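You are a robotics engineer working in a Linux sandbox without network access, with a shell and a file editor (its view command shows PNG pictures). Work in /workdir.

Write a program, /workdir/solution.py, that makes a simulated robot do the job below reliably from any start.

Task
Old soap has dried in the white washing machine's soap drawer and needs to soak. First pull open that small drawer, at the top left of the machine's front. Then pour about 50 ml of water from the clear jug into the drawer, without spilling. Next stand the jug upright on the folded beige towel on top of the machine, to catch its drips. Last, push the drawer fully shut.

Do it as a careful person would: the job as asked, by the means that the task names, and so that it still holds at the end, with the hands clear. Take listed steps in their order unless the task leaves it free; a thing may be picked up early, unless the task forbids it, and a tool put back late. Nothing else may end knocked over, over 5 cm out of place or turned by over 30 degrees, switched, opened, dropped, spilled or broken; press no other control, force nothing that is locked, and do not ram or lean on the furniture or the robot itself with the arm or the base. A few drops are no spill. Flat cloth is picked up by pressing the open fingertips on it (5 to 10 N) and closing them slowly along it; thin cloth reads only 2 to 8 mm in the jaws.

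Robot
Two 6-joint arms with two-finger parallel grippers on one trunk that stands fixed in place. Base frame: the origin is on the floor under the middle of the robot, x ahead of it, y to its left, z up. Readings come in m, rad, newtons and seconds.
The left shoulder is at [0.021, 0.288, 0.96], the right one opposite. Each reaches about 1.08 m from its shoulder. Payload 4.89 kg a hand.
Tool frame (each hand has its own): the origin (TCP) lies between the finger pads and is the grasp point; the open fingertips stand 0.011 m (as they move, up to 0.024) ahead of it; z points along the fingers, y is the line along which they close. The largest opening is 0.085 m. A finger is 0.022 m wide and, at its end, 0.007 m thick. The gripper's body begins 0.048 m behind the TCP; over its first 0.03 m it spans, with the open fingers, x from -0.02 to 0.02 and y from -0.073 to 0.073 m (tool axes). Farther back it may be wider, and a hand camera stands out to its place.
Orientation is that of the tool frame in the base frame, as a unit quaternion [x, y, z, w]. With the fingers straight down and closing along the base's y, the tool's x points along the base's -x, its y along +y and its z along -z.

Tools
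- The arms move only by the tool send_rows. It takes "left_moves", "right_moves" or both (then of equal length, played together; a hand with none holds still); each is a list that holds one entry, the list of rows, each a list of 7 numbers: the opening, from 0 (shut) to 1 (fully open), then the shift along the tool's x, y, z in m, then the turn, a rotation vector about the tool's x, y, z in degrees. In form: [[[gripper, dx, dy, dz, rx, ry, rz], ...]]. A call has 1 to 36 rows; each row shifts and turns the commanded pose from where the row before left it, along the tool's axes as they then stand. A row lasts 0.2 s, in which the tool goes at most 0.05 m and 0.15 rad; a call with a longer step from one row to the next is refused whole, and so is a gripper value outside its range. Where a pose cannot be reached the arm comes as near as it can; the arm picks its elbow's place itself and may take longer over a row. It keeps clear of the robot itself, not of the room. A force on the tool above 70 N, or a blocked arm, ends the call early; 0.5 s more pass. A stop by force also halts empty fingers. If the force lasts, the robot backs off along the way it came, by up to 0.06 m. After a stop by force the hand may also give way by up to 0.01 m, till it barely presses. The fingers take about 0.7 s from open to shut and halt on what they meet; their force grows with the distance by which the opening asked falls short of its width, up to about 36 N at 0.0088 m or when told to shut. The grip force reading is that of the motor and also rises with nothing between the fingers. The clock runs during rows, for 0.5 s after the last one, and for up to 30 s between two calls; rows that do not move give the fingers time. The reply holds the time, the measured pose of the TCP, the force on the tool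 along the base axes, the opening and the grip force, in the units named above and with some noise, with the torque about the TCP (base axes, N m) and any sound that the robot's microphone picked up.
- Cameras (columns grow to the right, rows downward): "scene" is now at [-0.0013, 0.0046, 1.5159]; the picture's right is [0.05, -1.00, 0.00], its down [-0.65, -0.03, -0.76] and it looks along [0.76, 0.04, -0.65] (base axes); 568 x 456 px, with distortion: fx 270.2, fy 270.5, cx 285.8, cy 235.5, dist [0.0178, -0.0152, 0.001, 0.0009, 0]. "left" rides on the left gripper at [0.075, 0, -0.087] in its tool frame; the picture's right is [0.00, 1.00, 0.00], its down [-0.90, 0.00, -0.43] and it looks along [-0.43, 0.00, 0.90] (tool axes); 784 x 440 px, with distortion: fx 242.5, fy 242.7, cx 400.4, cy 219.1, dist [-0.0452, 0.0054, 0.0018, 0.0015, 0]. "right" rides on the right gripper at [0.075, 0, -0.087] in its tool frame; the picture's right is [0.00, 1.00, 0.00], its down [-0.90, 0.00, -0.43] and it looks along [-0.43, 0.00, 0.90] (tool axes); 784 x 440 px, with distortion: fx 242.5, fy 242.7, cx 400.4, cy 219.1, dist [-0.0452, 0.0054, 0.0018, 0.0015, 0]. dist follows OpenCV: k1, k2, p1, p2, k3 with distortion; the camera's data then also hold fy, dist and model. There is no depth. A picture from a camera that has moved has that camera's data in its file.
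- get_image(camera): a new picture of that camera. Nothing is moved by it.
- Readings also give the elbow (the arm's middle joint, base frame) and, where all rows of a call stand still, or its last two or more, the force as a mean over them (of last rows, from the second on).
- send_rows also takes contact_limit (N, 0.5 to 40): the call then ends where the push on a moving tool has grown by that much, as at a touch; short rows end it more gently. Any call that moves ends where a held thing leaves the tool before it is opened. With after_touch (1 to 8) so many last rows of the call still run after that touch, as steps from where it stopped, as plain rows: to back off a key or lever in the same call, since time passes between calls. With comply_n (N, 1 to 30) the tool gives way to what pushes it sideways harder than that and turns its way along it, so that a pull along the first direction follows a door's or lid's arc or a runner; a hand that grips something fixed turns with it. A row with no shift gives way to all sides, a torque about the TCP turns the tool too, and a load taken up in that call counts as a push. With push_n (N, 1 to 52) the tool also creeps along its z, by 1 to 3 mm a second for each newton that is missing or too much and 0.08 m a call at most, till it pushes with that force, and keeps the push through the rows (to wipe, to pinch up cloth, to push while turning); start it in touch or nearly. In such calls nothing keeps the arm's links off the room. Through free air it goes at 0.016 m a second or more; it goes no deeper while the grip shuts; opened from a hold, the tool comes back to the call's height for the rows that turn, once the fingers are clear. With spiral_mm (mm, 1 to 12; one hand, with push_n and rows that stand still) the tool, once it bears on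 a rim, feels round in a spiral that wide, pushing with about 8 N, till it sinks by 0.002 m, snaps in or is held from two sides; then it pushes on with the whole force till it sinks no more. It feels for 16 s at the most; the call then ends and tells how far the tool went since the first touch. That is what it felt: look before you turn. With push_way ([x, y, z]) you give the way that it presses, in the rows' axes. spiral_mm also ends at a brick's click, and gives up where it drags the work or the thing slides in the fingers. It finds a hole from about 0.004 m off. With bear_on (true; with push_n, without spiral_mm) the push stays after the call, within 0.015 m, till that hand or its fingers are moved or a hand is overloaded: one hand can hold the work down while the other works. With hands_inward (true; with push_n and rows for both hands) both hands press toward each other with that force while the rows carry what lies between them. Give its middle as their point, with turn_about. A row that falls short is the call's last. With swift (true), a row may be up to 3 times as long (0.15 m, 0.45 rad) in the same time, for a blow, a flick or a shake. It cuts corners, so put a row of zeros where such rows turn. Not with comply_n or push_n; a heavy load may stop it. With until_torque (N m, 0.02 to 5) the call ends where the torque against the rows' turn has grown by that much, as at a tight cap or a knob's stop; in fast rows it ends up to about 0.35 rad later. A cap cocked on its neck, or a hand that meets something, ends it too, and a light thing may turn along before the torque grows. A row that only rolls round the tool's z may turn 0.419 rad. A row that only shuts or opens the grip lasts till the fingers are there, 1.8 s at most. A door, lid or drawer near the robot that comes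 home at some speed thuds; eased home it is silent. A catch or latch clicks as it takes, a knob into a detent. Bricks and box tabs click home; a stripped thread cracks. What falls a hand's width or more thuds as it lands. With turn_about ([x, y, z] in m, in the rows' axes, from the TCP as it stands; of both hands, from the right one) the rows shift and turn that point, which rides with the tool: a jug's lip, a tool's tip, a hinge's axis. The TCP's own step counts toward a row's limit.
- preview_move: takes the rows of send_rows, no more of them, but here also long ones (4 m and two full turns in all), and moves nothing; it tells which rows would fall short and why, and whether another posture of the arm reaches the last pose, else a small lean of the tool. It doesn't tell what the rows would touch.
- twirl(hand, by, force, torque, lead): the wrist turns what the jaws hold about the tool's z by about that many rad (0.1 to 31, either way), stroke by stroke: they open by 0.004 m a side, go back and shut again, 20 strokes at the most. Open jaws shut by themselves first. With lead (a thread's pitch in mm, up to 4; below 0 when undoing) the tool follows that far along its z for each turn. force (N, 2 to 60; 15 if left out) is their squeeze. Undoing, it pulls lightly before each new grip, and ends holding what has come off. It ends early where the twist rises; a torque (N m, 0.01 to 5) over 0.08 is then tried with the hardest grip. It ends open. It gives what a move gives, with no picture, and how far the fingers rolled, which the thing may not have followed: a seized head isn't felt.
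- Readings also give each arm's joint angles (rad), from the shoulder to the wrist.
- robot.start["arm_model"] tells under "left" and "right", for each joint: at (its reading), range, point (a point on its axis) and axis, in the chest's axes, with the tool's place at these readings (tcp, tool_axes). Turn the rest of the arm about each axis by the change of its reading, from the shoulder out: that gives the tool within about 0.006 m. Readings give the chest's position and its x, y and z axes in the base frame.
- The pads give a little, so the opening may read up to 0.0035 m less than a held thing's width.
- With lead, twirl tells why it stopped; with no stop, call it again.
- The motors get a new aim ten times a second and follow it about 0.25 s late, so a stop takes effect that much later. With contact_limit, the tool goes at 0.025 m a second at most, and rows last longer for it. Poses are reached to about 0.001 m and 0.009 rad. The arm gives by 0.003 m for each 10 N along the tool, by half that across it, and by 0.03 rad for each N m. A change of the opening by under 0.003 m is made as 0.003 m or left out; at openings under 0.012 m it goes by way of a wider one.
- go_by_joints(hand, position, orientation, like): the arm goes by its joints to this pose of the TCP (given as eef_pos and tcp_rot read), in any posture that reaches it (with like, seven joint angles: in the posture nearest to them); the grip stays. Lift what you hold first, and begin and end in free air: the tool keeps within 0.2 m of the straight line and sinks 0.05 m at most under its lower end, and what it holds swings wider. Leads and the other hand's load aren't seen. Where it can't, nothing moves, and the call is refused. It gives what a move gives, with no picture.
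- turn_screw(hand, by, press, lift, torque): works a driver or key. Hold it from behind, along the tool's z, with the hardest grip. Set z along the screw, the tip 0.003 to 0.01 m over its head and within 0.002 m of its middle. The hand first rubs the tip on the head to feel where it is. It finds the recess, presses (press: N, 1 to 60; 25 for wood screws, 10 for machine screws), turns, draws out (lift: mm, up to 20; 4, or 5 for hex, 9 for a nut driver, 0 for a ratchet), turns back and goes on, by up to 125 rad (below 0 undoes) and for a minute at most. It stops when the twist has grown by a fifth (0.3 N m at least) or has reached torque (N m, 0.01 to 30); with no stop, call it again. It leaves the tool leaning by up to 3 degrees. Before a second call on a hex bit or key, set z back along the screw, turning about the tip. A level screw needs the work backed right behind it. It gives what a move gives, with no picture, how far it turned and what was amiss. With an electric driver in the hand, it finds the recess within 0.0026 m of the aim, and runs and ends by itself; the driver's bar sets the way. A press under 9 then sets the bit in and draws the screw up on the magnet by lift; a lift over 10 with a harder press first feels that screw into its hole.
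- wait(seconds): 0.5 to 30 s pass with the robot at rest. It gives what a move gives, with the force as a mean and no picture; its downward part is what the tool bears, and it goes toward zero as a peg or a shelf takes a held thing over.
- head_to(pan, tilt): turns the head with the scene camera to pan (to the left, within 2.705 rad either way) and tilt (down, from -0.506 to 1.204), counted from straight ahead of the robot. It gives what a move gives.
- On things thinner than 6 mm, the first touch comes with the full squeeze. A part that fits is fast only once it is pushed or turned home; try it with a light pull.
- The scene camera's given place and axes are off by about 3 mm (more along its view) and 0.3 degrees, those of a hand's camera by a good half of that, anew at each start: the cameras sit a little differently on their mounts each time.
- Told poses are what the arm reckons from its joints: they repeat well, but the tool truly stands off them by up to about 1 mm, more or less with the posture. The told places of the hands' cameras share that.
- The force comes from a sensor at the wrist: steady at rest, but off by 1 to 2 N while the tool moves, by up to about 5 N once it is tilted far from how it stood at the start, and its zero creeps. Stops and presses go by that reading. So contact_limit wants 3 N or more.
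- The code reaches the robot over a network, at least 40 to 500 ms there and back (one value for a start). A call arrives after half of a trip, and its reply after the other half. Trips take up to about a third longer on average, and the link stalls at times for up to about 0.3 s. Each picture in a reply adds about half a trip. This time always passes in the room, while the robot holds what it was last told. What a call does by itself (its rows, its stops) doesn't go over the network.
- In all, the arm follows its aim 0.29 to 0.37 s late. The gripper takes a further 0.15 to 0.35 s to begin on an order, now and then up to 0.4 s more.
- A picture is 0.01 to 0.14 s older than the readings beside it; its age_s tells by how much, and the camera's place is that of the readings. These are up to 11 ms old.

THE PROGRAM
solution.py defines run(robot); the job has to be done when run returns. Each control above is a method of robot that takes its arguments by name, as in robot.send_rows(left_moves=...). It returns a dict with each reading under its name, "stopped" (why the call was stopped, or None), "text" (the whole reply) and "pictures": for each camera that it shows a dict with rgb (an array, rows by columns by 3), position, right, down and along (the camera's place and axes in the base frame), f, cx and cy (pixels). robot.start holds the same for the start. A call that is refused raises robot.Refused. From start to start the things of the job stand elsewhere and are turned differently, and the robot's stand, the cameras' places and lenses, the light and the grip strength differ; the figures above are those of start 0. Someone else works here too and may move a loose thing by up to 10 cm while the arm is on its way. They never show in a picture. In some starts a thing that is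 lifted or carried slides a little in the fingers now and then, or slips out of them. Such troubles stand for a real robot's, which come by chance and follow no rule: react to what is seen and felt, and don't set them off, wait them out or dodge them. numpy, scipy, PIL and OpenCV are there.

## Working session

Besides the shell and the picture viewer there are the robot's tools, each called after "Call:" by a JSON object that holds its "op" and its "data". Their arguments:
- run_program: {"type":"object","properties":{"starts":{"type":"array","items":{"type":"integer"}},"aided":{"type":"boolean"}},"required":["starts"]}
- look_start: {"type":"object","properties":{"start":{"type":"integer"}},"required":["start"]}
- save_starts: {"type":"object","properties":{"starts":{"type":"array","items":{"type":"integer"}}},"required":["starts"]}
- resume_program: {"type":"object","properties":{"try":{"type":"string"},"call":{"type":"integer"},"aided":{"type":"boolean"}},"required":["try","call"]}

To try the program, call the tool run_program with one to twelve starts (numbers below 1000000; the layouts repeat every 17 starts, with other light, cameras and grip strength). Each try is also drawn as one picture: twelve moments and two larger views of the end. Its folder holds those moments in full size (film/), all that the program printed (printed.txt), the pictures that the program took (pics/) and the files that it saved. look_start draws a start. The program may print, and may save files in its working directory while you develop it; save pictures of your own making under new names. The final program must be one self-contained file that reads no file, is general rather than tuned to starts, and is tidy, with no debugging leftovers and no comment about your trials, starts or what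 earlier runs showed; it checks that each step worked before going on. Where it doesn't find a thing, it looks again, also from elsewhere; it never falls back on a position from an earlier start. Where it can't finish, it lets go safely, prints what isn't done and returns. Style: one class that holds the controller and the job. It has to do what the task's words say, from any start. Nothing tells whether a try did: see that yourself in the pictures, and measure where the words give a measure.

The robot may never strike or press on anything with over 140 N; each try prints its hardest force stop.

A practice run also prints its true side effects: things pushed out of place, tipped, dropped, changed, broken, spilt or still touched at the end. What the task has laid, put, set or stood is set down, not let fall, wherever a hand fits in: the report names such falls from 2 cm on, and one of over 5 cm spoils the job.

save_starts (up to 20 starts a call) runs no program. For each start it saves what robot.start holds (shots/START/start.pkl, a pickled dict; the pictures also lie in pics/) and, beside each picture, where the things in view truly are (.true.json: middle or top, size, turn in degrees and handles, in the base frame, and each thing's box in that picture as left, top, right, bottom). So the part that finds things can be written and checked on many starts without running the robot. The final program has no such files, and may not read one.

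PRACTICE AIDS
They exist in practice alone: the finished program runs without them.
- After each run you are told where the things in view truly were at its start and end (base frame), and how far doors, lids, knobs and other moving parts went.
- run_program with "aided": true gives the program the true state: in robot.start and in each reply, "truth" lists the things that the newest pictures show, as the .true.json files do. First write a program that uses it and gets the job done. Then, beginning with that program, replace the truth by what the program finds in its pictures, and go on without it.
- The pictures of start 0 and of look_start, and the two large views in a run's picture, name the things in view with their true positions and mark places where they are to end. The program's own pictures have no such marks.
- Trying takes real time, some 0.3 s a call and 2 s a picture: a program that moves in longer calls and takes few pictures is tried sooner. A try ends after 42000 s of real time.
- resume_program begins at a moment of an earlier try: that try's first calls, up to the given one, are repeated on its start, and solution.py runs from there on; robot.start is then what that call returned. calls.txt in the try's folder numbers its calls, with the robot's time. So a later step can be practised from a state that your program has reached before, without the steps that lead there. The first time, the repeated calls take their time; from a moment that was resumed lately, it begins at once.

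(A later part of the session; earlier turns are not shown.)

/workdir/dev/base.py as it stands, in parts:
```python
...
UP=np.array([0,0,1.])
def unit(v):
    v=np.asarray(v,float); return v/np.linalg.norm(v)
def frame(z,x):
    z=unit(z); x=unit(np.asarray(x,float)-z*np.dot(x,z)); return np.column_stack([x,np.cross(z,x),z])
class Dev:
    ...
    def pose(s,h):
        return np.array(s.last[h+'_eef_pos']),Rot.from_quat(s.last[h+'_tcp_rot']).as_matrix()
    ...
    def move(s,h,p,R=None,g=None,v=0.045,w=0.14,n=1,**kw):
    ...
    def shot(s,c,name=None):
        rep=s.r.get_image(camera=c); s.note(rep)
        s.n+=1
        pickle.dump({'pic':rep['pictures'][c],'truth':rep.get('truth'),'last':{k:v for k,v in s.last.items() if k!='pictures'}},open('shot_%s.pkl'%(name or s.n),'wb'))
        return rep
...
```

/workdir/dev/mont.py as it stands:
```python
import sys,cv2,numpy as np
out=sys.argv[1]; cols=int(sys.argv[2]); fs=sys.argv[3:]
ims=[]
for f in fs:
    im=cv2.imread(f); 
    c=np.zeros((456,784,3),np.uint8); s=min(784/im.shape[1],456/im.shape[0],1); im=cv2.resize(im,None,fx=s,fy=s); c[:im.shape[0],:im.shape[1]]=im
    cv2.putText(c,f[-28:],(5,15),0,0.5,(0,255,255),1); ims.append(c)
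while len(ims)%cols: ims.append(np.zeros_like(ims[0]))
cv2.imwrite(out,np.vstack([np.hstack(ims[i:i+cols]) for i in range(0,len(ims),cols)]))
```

View /workdir/pics/a.png

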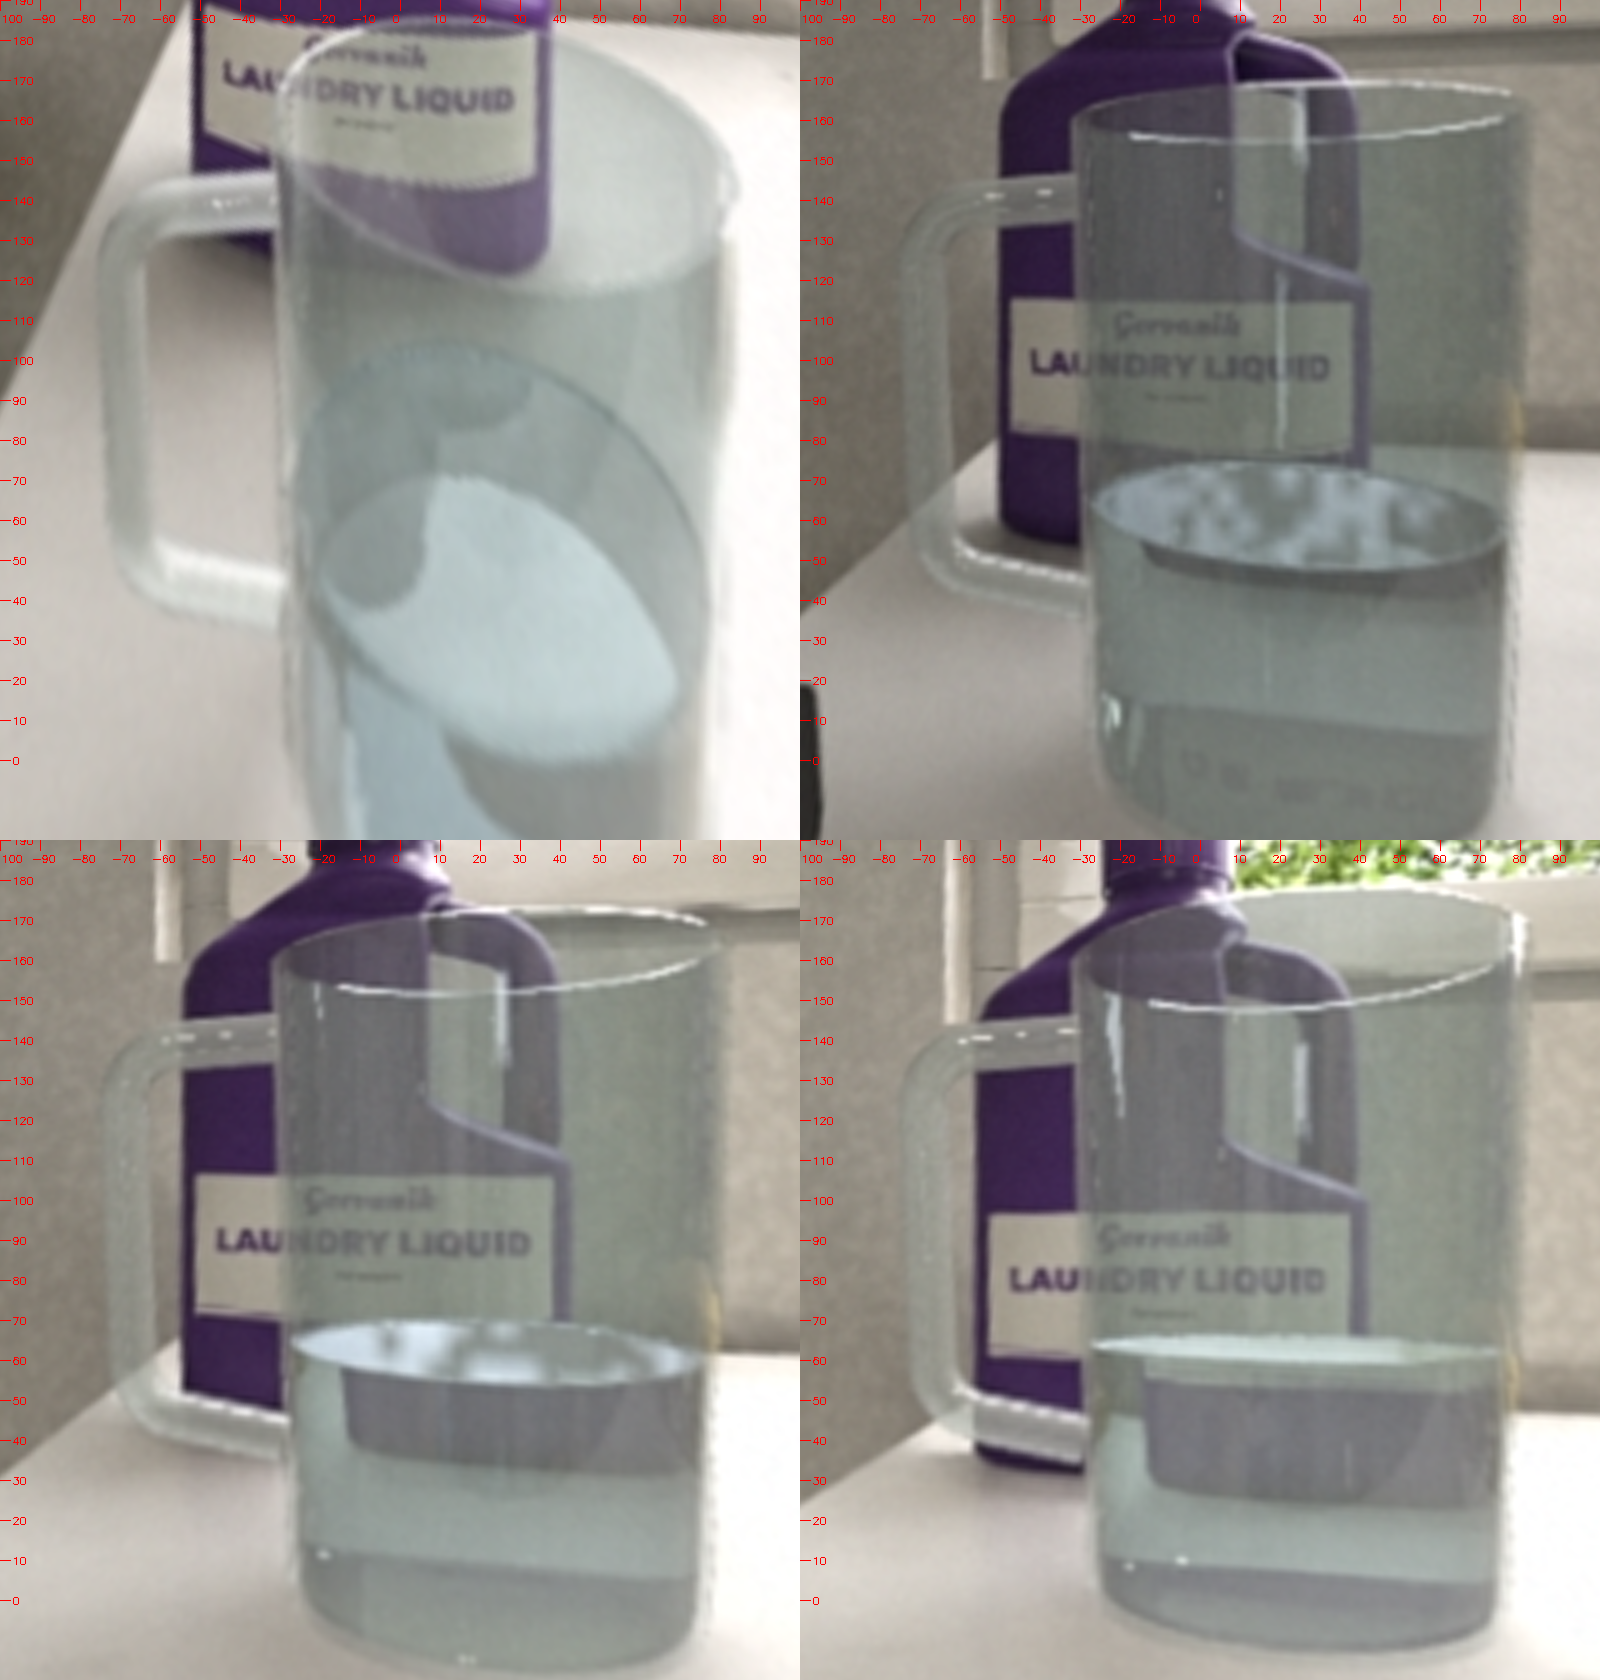

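```bash
cd /workdir; cat > dev/e3.py <<'EOF'
def run(robot):
    d=Dev(robot)
    dr=d.T['washing machine soap drawer']; H=np.array(dr['handles'][0]); ax=unit(dr['axis']); lf=np.cross(ax,UP)
    H[2]=0.753
    def zz(p): return -ax*np.cos(np.radians(p))-UP*np.sin(np.radians(p))
    h='right'
    d.move(h,H+ax*0.12+UP*0.2-lf*0.1,frame(zz(50),-UP+ax))
    R=frame(zz(0),-lf)
    d.move(h,H+ax*0.07,R,g=0.55); d.shot(h,'a')
    r=robot.preview_move(right_moves=[[[0.5,0,0,-0.01,0,0,0]]*20]); print(r['text'])
    d.move(h,H-ax*0.02,R,contact_limit=4)
    p,_=d.pose(h); print('touch',(p-H)@ax)
    d.move(h,p+ax*0.005)
    d.move(h,p+ax*0.005,g=0,n=5); d.shot(h,'b')
    for i in range(1,11):
        d.move(h,p+ax*(0.005+0.018*i),v=0.006)
    d.shot('scene'); d.shot('left','c')
    print(d.T)
    d.move(h,d.cmd[h][0],g=0.6,n=4)
    d.move(h,d.cmd[h][0]+ax*0.025)
    d.move(h,d.cmd[h][0]+UP*0.2,frame(zz(45),-lf)); d.shot(h,'d')
    d.move('left',H+ax*0.05+UP*0.22,frame(zz(110),ax)); d.shot('left','e')
    d.move('left',H+ax*0.02+UP*0.15,frame(zz(110),ax)); d.shot('left','f')
    d.shot('scene')
EOF
cat dev/base.py dev/e3.py > solution.py
```

```text
(no output)
```

Call:
{"op": "run_program", "data": {"starts": [0], "aided": true}}

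```text
start 0: the program ran to its end; ended at 38 s after 29 calls; force stops 1, the hardest at 92 N; side effects: none; picture: runs/004_start0/film.png
truly, at the start (base frame, m): washing machine soap drawer middle [0.687, 0.063, 0.77], slid to 0.0 (shut 0.0, open 0.2); water jug middle [0.739, 0.032, 0.93], turned -85.0 degrees; folded hand towel middle [0.75, -0.25, 0.878], turned -150.0 degrees
truly, at the end (base frame, m): washing machine soap drawer middle [0.569, 0.073, 0.77], slid to 0.1183 (shut 0.0, open 0.2); water jug middle [0.739, 0.032, 0.93], turned -85.0 degrees; folded hand towel middle [0.75, -0.25, 0.878], turned -150.0 degrees; washing machine program dial middle [0.58, -0.109, 0.776], turned to -0.0 degrees (shut 0.0, open 315.0); washing machine power button middle [0.575, -0.265, 0.76], slid to -0.0 (shut 0.0, open 0.002); laundry detergent middle [0.942, 0.026, 0.991], turned -95.0 degrees; washing machine door middle [0.588, -0.117, 0.442], turned to 0.0 degrees (shut 0.0, open 130.0); lid middle [0.942, 0.026, 1.116], turned -95.0 degrees
truly, parts that move: washing machine soap drawer slides from 0 (shut) to 200 (open) mm: 0 at the start, 0 to 119.5 on the way, 118.3 at the end; washing machine program dial turns from 0 (shut) to 315 (open) degrees: -0 at the start, -0 to -0 on the way, -0 at the end; washing machine power button slides from 0 (shut) to 2 (open) mm: -0 at the start, -0 to -0 on the way, -0 at the end; washing machine start button slides from 0 (shut) to 2 (open) mm: -0 at the start, -0 to -0 on the way, -0 at the end; washing machine door turns from 0 (shut) to 130 (open) degrees: 0 at the start, 0 to 0 on the way, 0 at the end
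 0.2]}, 'water jug': {'name': 'water jug', 'centre': [0.739, 0.032, 0.93], 'size': [0.155, 0.107, 0.16], 'yaw': -85.0, 'tilt': 0, 'foot_top_z': [0.85, 1.01]}, 'folded hand towel': {'name': 'folded hand towel', 'centre': [0.75, -0.25, 0.878], 'size': [0.238, 0.176, 0.055], 'yaw': -150.0, 'tilt': 0, 'foot_top_z': [0.85, 0.905]}, 'washing machine program dial': {'name': 'washing machine program dial', 'centre': [0.58, -0.109, 0.776], 'handles': [[0.578, -0.109, 0.776]], 'moves': 'turns', 'axis': [1.0, -0.08, 0.0], 'pivot': [0.591, -0.11, 0.776], 'now': -0.0, 'shut_open': [0.0, 315.0]}, 'washing machine power button': {'name': 'washing machine power button', 'centre': [0.575, -0.265, 0.76], 'handles': [[0.574, -0.264, 0.76]], 'moves': 'slides', 'axis': [1.0, -0.08, 0.0], 'now': -0.0, 'shut_open': [0.0, 0.002]}, 'washing machine start button': {'name': 'washing machine start button', 'centre': [0.567, -0.369, 0.76], 'handles': [[0.565, -0.369, 0.76]], 'moves': 'slides', 'axis': [1.0, -0.08, 0.0], 'now': -0.0, 'shut_open': [0.0, 0.002]}, 'washing machine door': {'name': 'washing machine door', 'centre': [0.588, -0.117, 0.442], 'handles': [[0.495, -0.315, 0.442]], 'moves': 'turns', 'axis': [0.0, 0.0, -1.0], 'pivot': [0.598, 0.121, 0.442], 'now': 0.0, 'shut_open': [0.0, 130.0]}, 'laundry detergent': {'name': 'laundry detergent', 'centre': [0.942, 0.026, 0.991], 'size': [0.165, 0.092, 0.283], 'yaw': -95.0, 'tilt': 0, 'foot_top_z': [0.85, 1.133], 'handles': [[0.936, -0.041, 1.013]]}}
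right t 30.6 at [0.4651 0.0863 0.7551] err 0.0000 0.002 F [-0.7, 2.0, -0.4] M [-0.02, -0.14, -0.4] w 0.0512 0.1 q [1.023, 1.415, 0.0, 1.419, 4.438, 2.677, -1.6] None []
right t 31.6 at [0.4651 0.0863 0.7551] err 0.0250 0.002 F [-0.4, 1.8, -0.5] M [-0.02, -0.17, -0.38] w 0.0512 0.0 q [1.023, 1.415, 0.0, 1.419, 4.438, 2.677, -1.6] None []
right t 33.3 at [0.4669 0.0874 0.7734] err 0.1817 0.669 F [-2.4, 0.7, -6.2] M [0.07, -0.41, -0.34] w 0.0616 3.0 q [1.018, 1.278, 0.0, 1.597, 4.194, 2.649, -1.354] stopped in row 3 (right hand): the force on the tool passed its limit at 92 N (the readings are from after the stop); the commanded pose is now the measured one []
left t 35.7 at [0.5327 0.079  0.973 ] err 0.0011 0.002 F [-2.0, 0.1, 1.3] M [-0.04, -0.32, 0.01] w 0.0852 0.1 q [0.353, 0.417, 0.0, 1.452, 1.531, 1.478, 0.257] None []
left t 37.1 at [0.5631 0.0774 0.903 ] err 0.0002 0.002 F [-1.2, 0.3, 2.0] M [-0.06, -0.24, 0.02] w 0.0852 0.0 q [0.34, 0.536, 0.0, 1.461, 1.656, 1.482, 0.244] None []
```

```bash
cd /workdir; cut -c1-400 runs/004_start0/printed.txt; python3 dev/mont.py pics/a.png 2 $(ls runs/004_start0/pics/*.png | tail -8)
```

```text
right t 2.4 at [ 0.4555 -0.0145  0.9532] err 0.0004 0.005 F [-1.3, 2.0, -0.2] M [-0.22, -0.21, -0.22] w 0.0852 0.1 q [0.768, 0.246, 0.0, 2.126, 2.875, 2.077, 0.716] None []
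right t 5.9 at [0.5135 0.0811 0.7531] err 0.0006 0.005 F [-0.9, 1.5, 0.2] M [-0.04, -0.09, -0.3] w 0.0472 0.2 q [0.944, 1.419, 0.0, 1.395, 4.379, 2.599, -1.567] None []
right hand would fall short: row 6, 7, 8, 9, 10, 11, 12, 13, 14, 15, 16, 17, 18, 19, 20 (row 6: the arm would meet the robot's body; short by 0.01 m and 0.0 rad; no clear posture reaches the last pose from here)
right t 10.2 at [0.586  0.0759 0.7531] err 0.0170 0.003 F [-2.2, 1.4, 0.1] M [-0.04, -0.1, -0.24] w 0.0472 0.2 q [0.838, 1.443, 0.0, 1.299, 4.313, 2.492, -1.573] stopped in row 2 (right hand): the force on the tool changed by as much as was asked; the commanded pose now lies on the row's line, as far along as the tool got []
touch -0.002998420357836667
right t 11.3 at [0.5815 0.0765 0.7532] err 0.0005 0.002 F [-0.6, 1.9, 0.2] M [-0.01, -0.1, -0.37] w 0.0472 0.0 q [0.843, 1.44, 0.0, 1.307, 4.314, 2.498, -1.567] None []
right t 13.7 at [0.5813 0.0764 0.7551] err 0.0020 0.013 F [-1.7, -0.3, 5.8] M [-0.27, -0.45, -0.11] w 0.0237 36.0 q [0.845, 1.445, 0.0, 1.297, 4.33, 2.499, -1.587] None []
right t 15.3 at [0.5638 0.0781 0.755 ] err 0.0021 0.013 F [0.0, 1.4, 4.0] M [-0.13, -0.45, 0.03] w 0.0237 36.4 q [0.869, 1.44, 0.0, 1.321, 4.353, 2.522, -1.59] None []
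right t 17.0 at [0.5462 0.0793 0.7551] err 0.0023 0.013 F [0.8, 3.9, 5.5] M [-0.3, -0.78, -0.72] w 0.0237 35.8 q [0.895, 1.433, 0.0, 1.344, 4.37, 2.548, -1.59] None []
right t 18.4 at [0.5277 0.0811 0.7552] err 0.0022 0.013 F [0.5, 2.9, 3.4] M [0.05, -0.55, -0.55] w 0.0237 35.5 q [0.923, 1.428, 0.0, 1.365, 4.388, 2.576, -1.592] None []
right t 20.1 at [0.51   0.0826 0.7553] err 0.0024 0.013 F [0.8, 1.9, 6.6] M [-0.31, -0.53, -0.36] w 0.0237 35.6 q [0.949, 1.424, 0.0, 1.384, 4.403, 2.604, -1.593] None []
right t 21.5 at [0.4918 0.0842 0.7549] err 0.0020 0.013 F [0.4, 2.1, 5.6] M [-0.12, -0.48, -0.14] w 0.0237 35.7 q [0.979, 1.419, 0.0, 1.401, 4.417, 2.632, -1.595] None []
right t 22.9 at [0.4744 0.0856 0.7552] err 0.0024 0.013 F [0.4, 3.8, 6.5] M [-0.32, -0.82, -0.79] w 0.0237 35.7 q [1.009, 1.417, 0.0, 1.415, 4.43, 2.662, -1.597] None []
right t 24.3 at [0.4654 0.0864 0.7551] err 0.0102 0.013 F [1.0, 3.4, 7.1] M [-0.3, -0.61, -0.13] w 0.0237 35.8 q [1.023, 1.415, 0.0, 1.422, 4.437, 2.676, -1.597] None []
right t 25.4 at [0.4652 0.0864 0.7551] err 0.0278 0.000 F [-0.8, 3.2, 6.6] M [-0.3, -0.53, 0.14] w 0.0237 35.4 q [1.023, 1.415, 0.0, 1.422, 4.437, 2.676, -1.597] None []
right t 26.4 at [0.4651 0.0863 0.7551] err 0.0457 0.000 F [0.8, 6.0, 4.1] M [0.16, -0.57, -0.82] w 0.0237 36.0 q [1.023, 1.415, 0.0, 1.422, 4.437, 2.676, -1.597] None []
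right t 27.4 at [0.4651 0.0863 0.7551] err 0.0637 0.000 F [0.3, 3.3, 6.9] M [-0.32, -0.64, -0.14] w 0.0237 35.5 q [1.023, 1.415, 0.0, 1.422, 4.437, 2.676, -1.597] None []
{'washing machine soap drawer': {'name': 'washing machine soap drawer', 'centre': [0.571, 0.073, 0.77], 'handles': [[0.466, 0.086, 0.751]], 'moves': 'slides', 'axis': [-1.0, 0.08, 0.0], 'now': 0.1167, 'shut_open': [0.0, 0.2]}, 'water jug': {'name': 'water jug', 'centre': [0.739, 0.032, 0.93], 'size': [0.155, 0.107, 0.16], 'yaw': -85.0, 'tilt': 0, 'foot_top_z': [0.85, 1.01]}, 'folded hand towel': {
right t 30.6 at [0.4651 0.0863 0.7551] err 0.0000 0.002 F [-0.7, 2.0, -0.4] M [-0.02, -0.14, -0.4] w 0.0512 0.1 q [1.023, 1.415, 0.0, 1.419, 4.438, 2.677, -1.6] None []
right t 31.6 at [0.4651 0.0863 0.7551] err 0.0250 0.002 F [-0.4, 1.8, -0.5] M [-0.02, -0.17, -0.38] w 0.0512 0.0 q [1.023, 1.415, 0.0, 1.419, 4.438, 2.677, -1.6] None []
right t 33.3 at [0.4669 0.0874 0.7734] err 0.1817 0.669 F [-2.4, 0.7, -6.2] M [0.07, -0.41, -0.34] w 0.0616 3.0 q [1.018, 1.278, 0.0, 1.597, 4.194, 2.649, -1.354] stopped in row 3 (right hand): the force on the tool passed its limit at 92 N (the readings are from after the stop); the commanded pose is now the measured one []
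left t 35.7 at [0.5327 0.079  0.973 ] err 0.0011 0.002 F [-2.0, 0.1, 1.3] M [-0.04, -0.32, 0.01] w 0.0852 0.1 q [0.353, 0.417, 0.0, 1.452, 1.531, 1.478, 0.257] None []
left t 37.1 at [0.5631 0.0774 0.903 ] err 0.0002 0.002 F [-1.2, 0.3, 2.0] M [-0.06, -0.24, 0.02] w 0.0852 0.0 q [0.34, 0.536, 0.0, 1.461, 1.656, 1.482, 0.244] None []
```

View /workdir/pics/a.png

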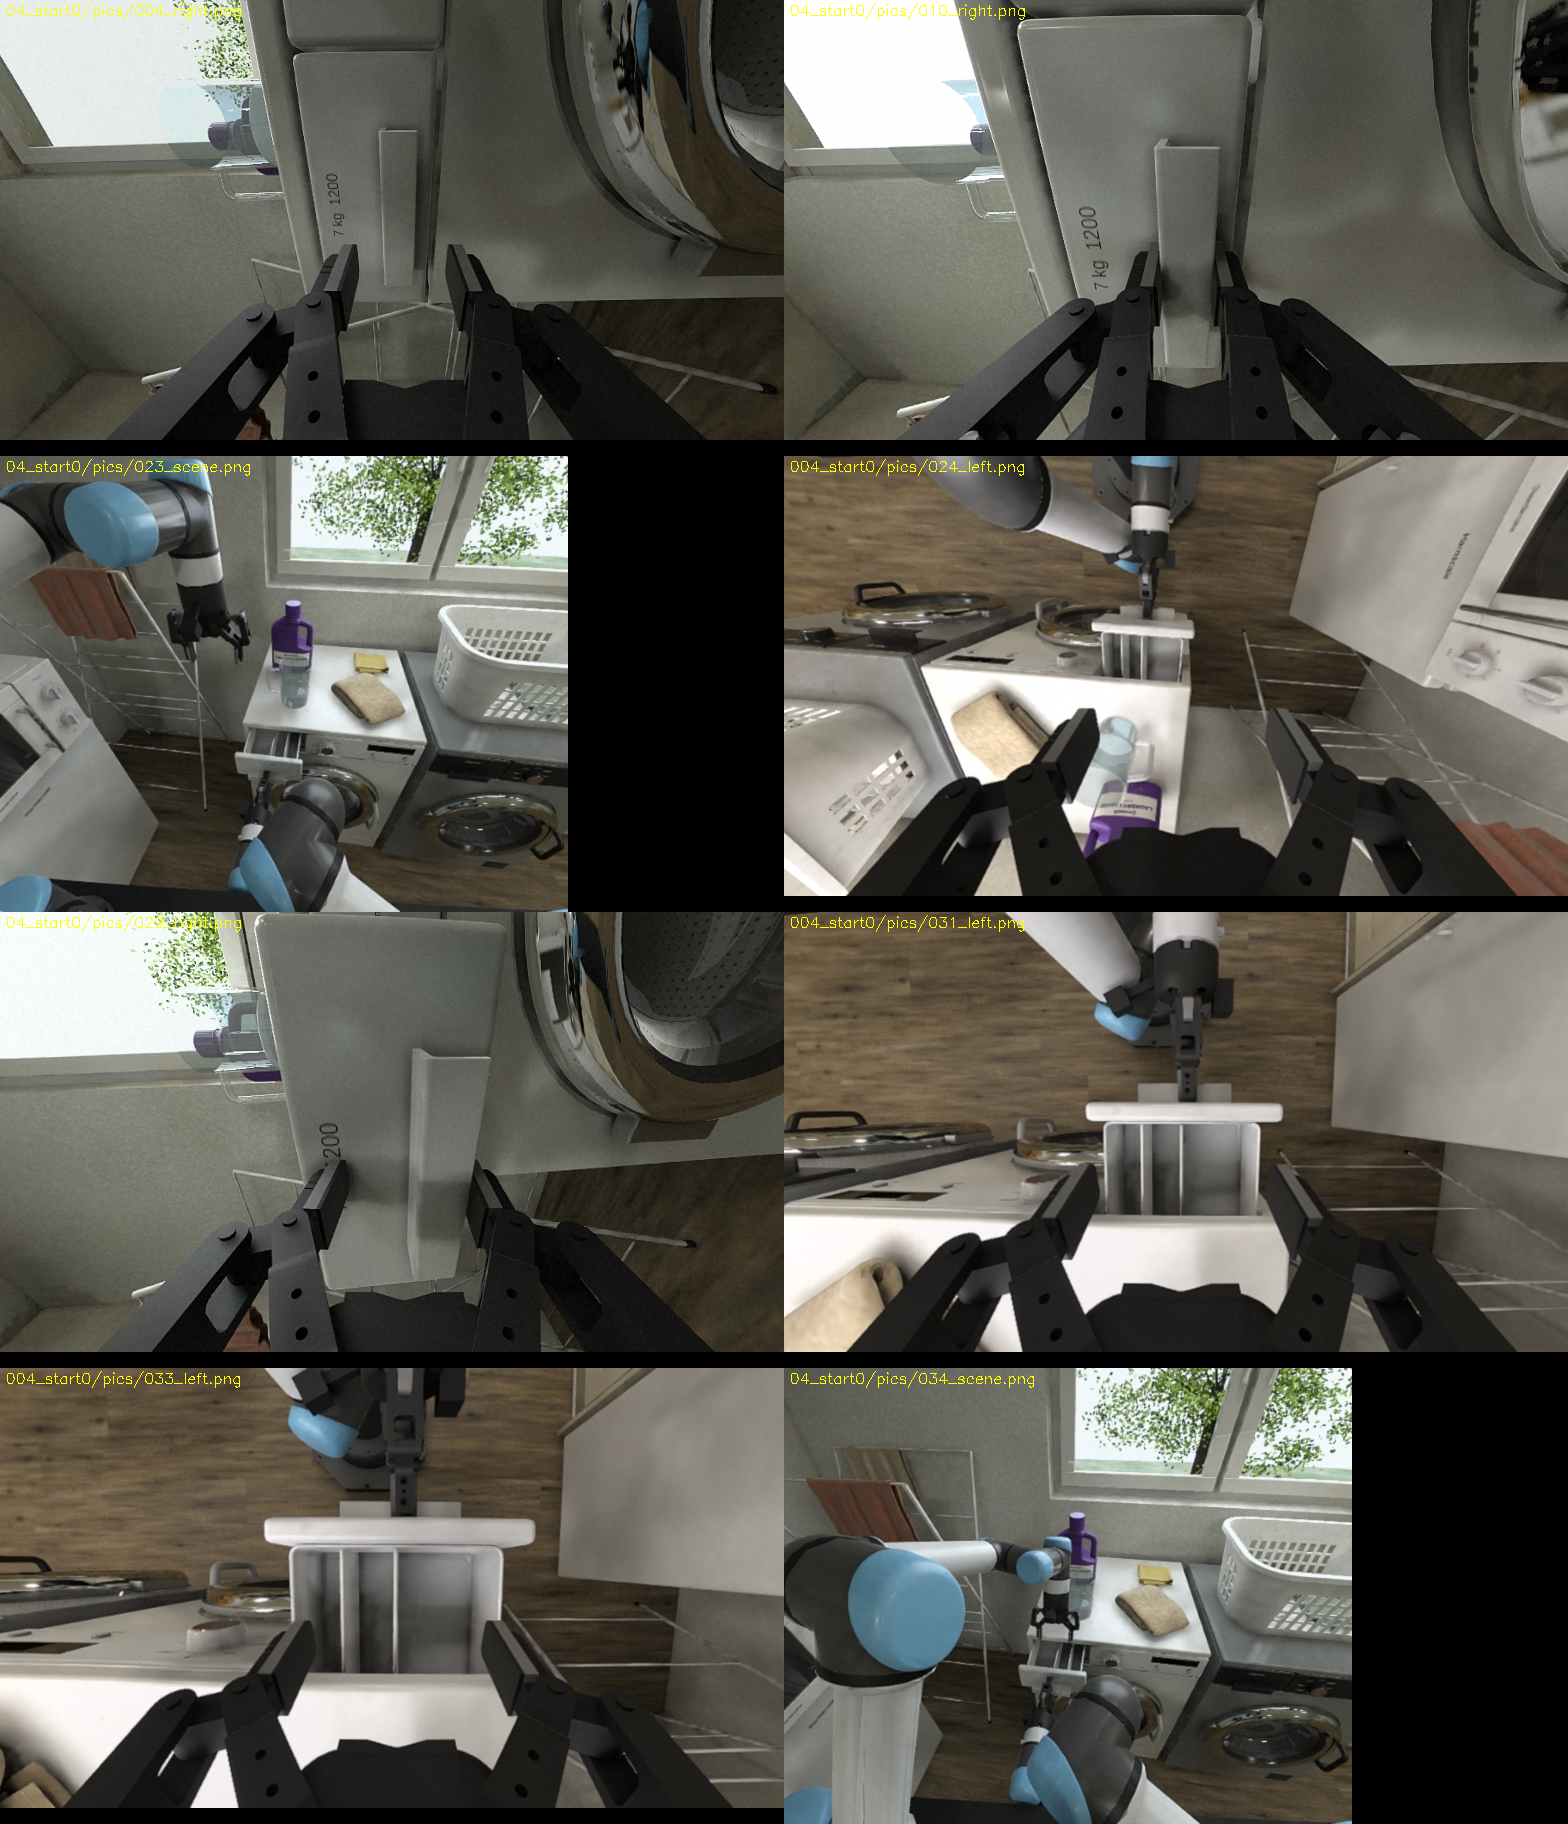

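```bash
cd /workdir; cat > dev/e4.py <<'EOF'
def run(robot):
    d=Dev(robot)
    dr=d.T['washing machine soap drawer']; H=np.array(dr['handles'][0]); ax=unit(dr['axis']); lf=np.cross(ax,UP)
    h='left'
    def jug():
        j=d.T['water jug']; a=np.radians(j['yaw']); u=np.array([np.cos(a),np.sin(a),0])
        C=np.array(j['centre'])+u*0.024; C[2]=0.85; return C,u
    C,u=jug()
    def zz(p): return u*np.cos(np.radians(p))-UP*np.sin(np.radians(p))
    d.move('right',C+np.array([-0.22,-0.16,0.2]),frame([0.6,0.4,-0.7],[0,0,-1]))
    d.move('right',C+np.array([-0.2,-0.12,0.16]),frame([0.7,0.4,-0.45],[0,0,-1]))
    for al,gz in((90,0.122),(60,0.105),(30,0.10)):
        C,u=jug()
        R=frame(zz(al),UP+u)
        G=C-u*0.092+UP*gz-R[:,2]*(0.003 if al<90 else 0)
        d.move(h,G-R[:,2]*0.1,R,g=0.6); d.shot(h)
        d.move(h,G,R,v=0.02); d.shot(h)
        r=robot.wait(seconds=2); print(r['text'])
        d.move(h,G,R,g=0,n=6)
        d.move(h,G+UP*0.05,R,v=0.01)
        d.shot('right'); print(d.T['water jug'])
        for i in range(5):
            r=robot.wait(seconds=2); print(r['left_contact_force'],r['left_moment'],r['right_contact_force'])
        print(r['text'])
        d.shot('left'); print(d.T['water jug'])
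        d.move(h,G,R,v=0.01)
        d.move(h,G,R,g=0.6,n=5)
        d.move(h,G-R[:,2]*0.1,R)
        d.shot('right'); print(d.T['water jug'])
EOF
cat dev/base.py dev/e4.py > solution.py
```

```text
(no output)
```

Call:
{"op": "run_program", "data": {"starts": [0], "aided": true}}

```text
start 0: the program ran to its end; ended at 100 s after 56 calls; force stops 0; side effects: none; picture: runs/005_start0/film.png
truly, at the start (base frame, m): washing machine soap drawer middle [0.687, 0.063, 0.77], slid to 0.0 (shut 0.0, open 0.2); water jug middle [0.739, 0.032, 0.93], turned -85.0 degrees; folded hand towel middle [0.75, -0.25, 0.878], turned -150.0 degrees
truly, at the end (base frame, m): washing machine soap drawer middle [0.687, 0.063, 0.77], slid to 0.0 (shut 0.0, open 0.2); water jug middle [0.735, 0.034, 0.93], turned -91.0 degrees; folded hand towel middle [0.75, -0.25, 0.878], turned -150.0 degrees; washing machine program dial middle [0.58, -0.109, 0.776], turned to -0.0 degrees (shut 0.0, open 315.0); laundry detergent middle [0.942, 0.026, 0.991], turned -95.0 degrees; lid middle [0.942, 0.026, 1.116], turned -95.0 degrees
truly, parts that move: washing machine soap drawer slides from 0 (shut) to 200 (open) mm: 0 at the start, 0 to 0 on the way, 0 at the end; washing machine program dial turns from 0 (shut) to 315 (open) degrees: -0 at the start, -0 to -0 on the way, -0 at the end; washing machine power button slides from 0 (shut) to 2 (open) mm: -0 at the start, -0 to -0 on the way, -0 at the end; washing machine start button slides from 0 (shut) to 2 (open) mm: -0 at the start, -0 to -0 on the way, -0 at the end
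hest position: [0.0, 0.0001, 0.96]
chest axes: [[1.0, 0.0, 0.0], [0.0, 1.0, 0.0], [0.0, 0.0, 1.0]]
head pan, tilt: [0.054, 0.703]
left t 77.1 at [0.7355 0.1036 0.9513] err 0.0003 0.003 F [1.7, 6.2, 0.4] M [-0.7, 0.16, -0.29] w 0.0116 36.0 q [-0.04, 0.618, 0.0, 1.595, 2.234, 0.527, 1.595] None []
left t 78.9 at [0.7355 0.1037 1.0011] err 0.0005 0.005 F [0.7, 6.0, -6.3] M [-0.03, 0.01, -0.15] w 0.0116 35.3 q [-0.04, 0.552, 0.0, 1.557, 2.133, 0.527, 1.595] None []
{'name': 'water jug', 'centre': [0.737, 0.038, 0.967], 'size': [0.155, 0.107, 0.16], 'yaw': -90.0, 'tilt': 11, 'foot_top_z': [0.873, 1.061]}
[0.8, 5.6, -6.8] [-0.1, 0.02, -0.16] [-1.1, 0.2, 0.5]
[0.8, 5.9, -5.6] [-0.19, 0.01, -0.14] [-1.3, 0.1, 0.7]
[0.7, 5.7, -5.4] [-0.17, 0.0, -0.13] [-1.3, 0.2, 0.7]
[0.7, 5.9, -5.9] [-0.25, -0.01, -0.13] [-1.4, 0.1, 0.7]
[0.7, 6.3, -5.6] [-0.26, -0.01, -0.13] [-1.5, 0.2, 0.6]
time: 92.4
left_eef_pos: [0.7355, 0.1038, 1.0012]
left_tcp_rot: [0.628, -0.596, 0.364, 0.344]
left_contact_force: [0.7, 6.3, -5.6]
left_mean force: [0.86, 5.84, -5.65]
left_moment: [-0.26, -0.01, -0.13]
left_width: 0.0116
left_grasp_force: 36.4
left_joint angles: [-0.042, 0.553, 0.0, 1.559, 2.133, 0.522, 1.593]
left_elbow: [0.283, 0.4217, 1.3221]
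right_eef_pos: [0.5414, -0.1123, 1.0104]
right_tcp_rot: [-0.222, 0.833, 0.131, 0.489]
right_contact_force: [-1.5, 0.2, 0.6]
right_mean force: [-1.28, 0.2, 0.71]
right_moment: [-0.06, -0.1, -0.19]
right_width: 0.0852
right_grasp_force: 0.1
right_joint angles: [0.216, 0.19, 0.0, 2.405, 3.636, 1.304, -0.154]
right_elbow: [0.1369, -0.396, 1.377]
chest position: [0.0001, 0.0001, 0.96]
chest axes: [[1.0, 0.0, -0.0001], [0.0, 1.0, 0.0], [0.0001, 0.0, 1.0]]
head pan, tilt: [0.054, 0.703]
{'name': 'water jug', 'centre': [0.737, 0.046, 0.953], 'size': [0.155, 0.107, 0.16], 'yaw': -90.0, 'tilt': 25, 'foot_top_z': [0.847, 1.059]}
left t 94.4 at [0.7353 0.1044 0.9527] err 0.0015 0.021 F [1.8, 8.1, 2.3] M [-0.63, 0.15, -0.21] w 0.0116 36.2 q [-0.045, 0.621, 0.0, 1.602, 2.234, 0.503, 1.587] None []
left t 97.9 at [0.7353 0.1045 0.9521] err 0.0012 0.023 F [1.3, 6.4, -0.5] M [-0.49, 0.02, -0.2] w 0.0508 0.0 q [-0.045, 0.621, 0.0, 1.602, 2.234, 0.501, 1.587] None []
left t 99.3 at [0.7307 0.1896 1.0006] err 0.0010 0.004 F [1.5, 6.0, -0.6] M [-0.48, 0.08, -0.23] w 0.0508 0.2 q [-0.173, 0.504, 0.0, 1.573, 1.874, 0.536, 1.339] None []
{'name': 'water jug', 'centre': [0.735, 0.034, 0.93], 'size': [0.155, 0.107, 0.16], 'yaw': -91.0, 'tilt': 0, 'foot_top_z': [0.85, 1.01]}
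```

```bash
cd /workdir; grep -E "^(left t|right t|\{|\[|left_mean|right_mean)" runs/005_start0/printed.txt | cut -c1-200; python3 dev/mont.py pics/a.png 2 $(ls runs/005_start0/pics/*.png | tail -n +4 | head -9 | sed 5d)
```

```text
right t 2.4 at [ 0.5216 -0.1522  1.0506] err 0.0008 0.003 F [-1.4, 0.7, 0.2] M [-0.07, -0.19, -0.19] w 0.0852 0.1 q [0.117, -0.134, 0.0, 2.33, 2.937, 1.241, -0.34] None []
right t 3.7 at [ 0.541  -0.1124  1.0105] err 0.0007 0.004 F [-1.2, 0.9, 1.5] M [-0.14, -0.02, -0.25] w 0.0852 0.2 q [0.216, 0.188, 0.0, 2.405, 3.632, 1.306, -0.154] None []
left t 7.0 at [0.7335 0.1004 1.0714] err 0.0010 0.002 F [0.0, 0.5, 0.7] M [-0.05, 0.0, 0.0] w 0.0512 0.0 q [0.262, 0.604, 0.0, 0.956, 1.56, 1.569, 1.922] None []
left t 9.2 at [0.7336 0.0997 0.9716] err 0.0007 0.003 F [0.3, 0.7, 0.0] M [-0.1, 0.05, 0.0] w 0.0512 0.0 q [0.264, 0.632, 0.0, 1.169, 1.805, 1.571, 1.923] None []
left_mean force: [0.29, 0.52, 0.03]
right_mean force: [-0.94, 0.23, 0.57]
left t 14.9 at [0.7335 0.0998 0.9717] err 0.0005 0.003 F [0.7, 0.8, 0.6] M [-0.05, 0.2, 0.03] w 0.012 35.9 q [0.264, 0.634, 0.0, 1.168, 1.801, 1.571, 1.923] None []
left t 17.0 at [0.7334 0.0996 1.0215] err 0.0006 0.004 F [-0.6, 0.7, -2.3] M [-0.05, -0.09, -0.01] w 0.012 35.8 q [0.264, 0.611, 0.0, 1.075, 1.688, 1.573, 1.925] None []
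{'name': 'water jug', 'centre': [0.738, 0.047, 0.953], 'size': [0.155, 0.107, 0.16], 'yaw': -86.0, 'tilt': 25, 'foot_top_z': [0.848, 1.059]}
[-0.7, 0.5, -2.3] [-0.07, -0.1, -0.02] [-0.7, 0.3, 0.7]
[-0.4, 0.8, -2.3] [-0.11, -0.06, -0.02] [-0.9, 0.2, 0.4]
[-0.3, 0.6, -2.3] [-0.1, -0.04, -0.02] [-1.1, 0.4, 0.3]
[-0.8, 0.8, -2.2] [-0.13, -0.1, 0.0] [-1.0, 0.5, 0.4]
[-0.3, 0.5, -2.4] [-0.09, -0.05, 0.0] [-0.9, 0.6, 0.4]
left_mean force: [-0.38, 0.45, -2.3]
right_mean force: [-1.01, 0.28, 0.5]
{'name': 'water jug', 'centre': [0.738, 0.047, 0.953], 'size': [0.155, 0.107, 0.16], 'yaw': -86.0, 'tilt': 25, 'foot_top_z': [0.848, 1.059]}
left t 32.7 at [0.7335 0.1005 0.9727] err 0.0011 0.003 F [-0.7, 2.5, 0.4] M [-0.18, -0.04, 0.0] w 0.012 35.4 q [0.262, 0.632, 0.0, 1.166, 1.799, 1.569, 1.922] None []
left t 35.1 at [0.7334 0.0999 0.9716] err 0.0005 0.003 F [0.1, 0.6, 0.3] M [-0.09, 0.03, 0.0] w 0.0512 0.0 q [0.262, 0.634, 0.0, 1.166, 1.799, 1.569, 1.923] None []
left t 36.6 at [0.7334 0.0996 1.0713] err 0.0008 0.003 F [0.3, -0.1, -0.4] M [0.02, 0.04, -0.01] w 0.0512 0.0 q [0.264, 0.602, 0.0, 0.96, 1.564, 1.569, 1.923] None []
{'name': 'water jug', 'centre': [0.739, 0.033, 0.93], 'size': [0.155, 0.107, 0.16], 'yaw': -86.0, 'tilt': 0, 'foot_top_z': [0.85, 1.01]}
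left t 38.6 at [0.7306 0.1524 1.0437] err 0.0005 0.003 F [2.5, 3.2, -0.2] M [-0.39, 0.28, -0.2] w 0.0512 0.0 q [0.019, 0.449, 0.0, 1.367, 1.868, 1.049, 1.674] None []
left t 40.9 at [0.7341 0.1022 0.9568] err 0.0008 0.002 F [2.0, 3.4, -0.1] M [-0.41, 0.24, -0.17] w 0.0512 0.0 q [0.094, 0.559, 0.0, 1.44, 2.093, 1.056, 1.759] None []
left_mean force: [1.89, 3.12, -0.11]
right_mean force: [-1.73, 0.18, 0.73]
left t 46.3 at [0.7339 0.1025 0.9569] err 0.0008 0.002 F [1.3, 3.9, 0.4] M [-0.35, 0.17, -0.19] w 0.012 35.7 q [0.094, 0.559, 0.0, 1.442, 2.093, 1.054, 1.759] None []
left t 48.2 at [0.7336 0.1018 1.0067] err 0.0012 0.012 F [0.7, 2.7, -5.5] M [-0.14, 0.12, -0.11] w 0.012 35.4 q [0.098, 0.515, 0.0, 1.37, 1.977, 1.065, 1.763] None []
{'name': 'water jug', 'centre': [0.739, 0.04, 0.953], 'size': [0.155, 0.107, 0.16], 'yaw': -87.0, 'tilt': 24, 'foot_top_z': [0.848, 1.058]}
[1.0, 2.8, -4.0] [-0.14, 0.12, -0.1] [-1.7, 0.0, 0.8]
[1.2, 2.8, -3.6] [-0.17, 0.15, -0.12] [-1.7, 0.1, 0.8]
[0.9, 2.6, -3.6] [-0.21, 0.1, -0.09] [-1.7, 0.1, 0.6]
[1.0, 2.7, -3.7] [-0.22, 0.12, -0.11] [-2.0, 0.1, 0.6]
[0.6, 2.6, -3.8] [-0.22, 0.09, -0.09] [-1.9, -0.1, 0.7]
left_mean force: [0.91, 2.66, -3.71]
right_mean force: [-1.78, 0.15, 0.75]
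{'name': 'water jug', 'centre': [0.739, 0.04, 0.953], 'size': [0.155, 0.107, 0.16], 'yaw': -87.0, 'tilt': 25, 'foot_top_z': [0.848, 1.058]}
left t 63.6 at [0.7342 0.1032 0.9576] err 0.0009 0.003 F [1.1, 3.7, -0.5] M [-0.3, 0.15, -0.14] w 0.012 36.0 q [0.091, 0.559, 0.0, 1.442, 2.091, 1.051, 1.756] None []
left t 66.1 at [0.7345 0.1022 0.9566] err 0.0011 0.006 F [1.4, 2.8, -1.2] M [-0.44, 0.15, -0.13] w 0.0512 0.0 q [0.094, 0.56, 0.0, 1.438, 2.089, 1.059, 1.759] None []
left t 67.5 at [0.7308 0.1522 1.0435] err 0.0007 0.005 F [1.0, 3.8, -0.9] M [-0.5, 0.08, -0.12] w 0.0512 0.0 q [0.021, 0.45, 0.0, 1.361, 1.864, 1.052, 1.676] None []
{'name': 'water jug', 'centre': [0.739, 0.033, 0.93], 'size': [0.155, 0.107, 0.16], 'yaw': -87.0, 'tilt': 0, 'foot_top_z': [0.85, 1.01]}
left t 69.3 at [0.7312 0.19   1.0008] err 0.0008 0.003 F [1.4, 6.6, -0.1] M [-0.46, 0.06, -0.21] w 0.0512 0.1 q [-0.173, 0.504, 0.0, 1.571, 1.873, 0.538, 1.335] None []
left t 71.4 at [0.7355 0.1034 0.9511] err 0.0005 0.006 F [2.3, 5.8, 0.0] M [-0.41, 0.14, -0.3] w 0.0512 0.0 q [-0.04, 0.618, 0.0, 1.597, 2.236, 0.529, 1.593] None []
left_mean force: [1.72, 6.0, 0.29]
right_mean force: [-1.34, 0.2, 0.64]
left t 77.1 at [0.7355 0.1036 0.9513] err 0.0003 0.003 F [1.7, 6.2, 0.4] M [-0.7, 0.16, -0.29] w 0.0116 36.0 q [-0.04, 0.618, 0.0, 1.595, 2.234, 0.527, 1.595] None []
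left t 78.9 at [0.7355 0.1037 1.0011] err 0.0005 0.005 F [0.7, 6.0, -6.3] M [-0.03, 0.01, -0.15] w 0.0116 35.3 q [-0.04, 0.552, 0.0, 1.557, 2.133, 0.527, 1.595] None []
{'name': 'water jug', 'centre': [0.737, 0.038, 0.967], 'size': [0.155, 0.107, 0.16], 'yaw': -90.0, 'tilt': 11, 'foot_top_z': [0.873, 1.061]}
[0.8, 5.6, -6.8] [-0.1, 0.02, -0.16] [-1.1, 0.2, 0.5]
[0.8, 5.9, -5.6] [-0.19, 0.01, -0.14] [-1.3, 0.1, 0.7]
[0.7, 5.7, -5.4] [-0.17, 0.0, -0.13] [-1.3, 0.2, 0.7]
[0.7, 5.9, -5.9] [-0.25, -0.01, -0.13] [-1.4, 0.1, 0.7]
[0.7, 6.3, -5.6] [-0.26, -0.01, -0.13] [-1.5, 0.2, 0.6]
left_mean force: [0.86, 5.84, -5.65]
right_mean force: [-1.28, 0.2, 0.71]
{'name': 'water jug', 'centre': [0.737, 0.046, 0.953], 'size': [0.155, 0.107, 0.16], 'yaw': -90.0, 'tilt': 25, 'foot_top_z': [0.847, 1.059]}
left t 94.4 at [0.7353 0.1044 0.9527] err 0.0015 0.021 F [1.8, 8.1, 2.3] M [-0.63, 0.15, -0.21] w 0.0116 36.2 q [-0.045, 0.621, 0.0, 1.602, 2.234, 0.503, 1.587] None []
left t 97.9 at [0.7353 0.1045 0.9521] err 0.0012 0.023 F [1.3, 6.4, -0.5] M [-0.49, 0.02, -0.2] w 0.0508 0.0 q [-0.045, 0.621, 0.0, 1.602, 2.234, 0.501, 1.587] None []
left t 99.3 at [0.7307 0.1896 1.0006] err 0.0010 0.004 F [1.5, 6.0, -0.6] M [-0.48, 0.08, -0.23] w 0.0508 0.2 q [-0.173, 0.504, 0.0, 1.573, 1.874, 0.536, 1.339] None []
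{'name': 'water jug', 'centre': [0.735, 0.034, 0.93], 'size': [0.155, 0.107, 0.16], 'yaw': -91.0, 'tilt': 0, 'foot_top_z': [0.85, 1.01]}
```

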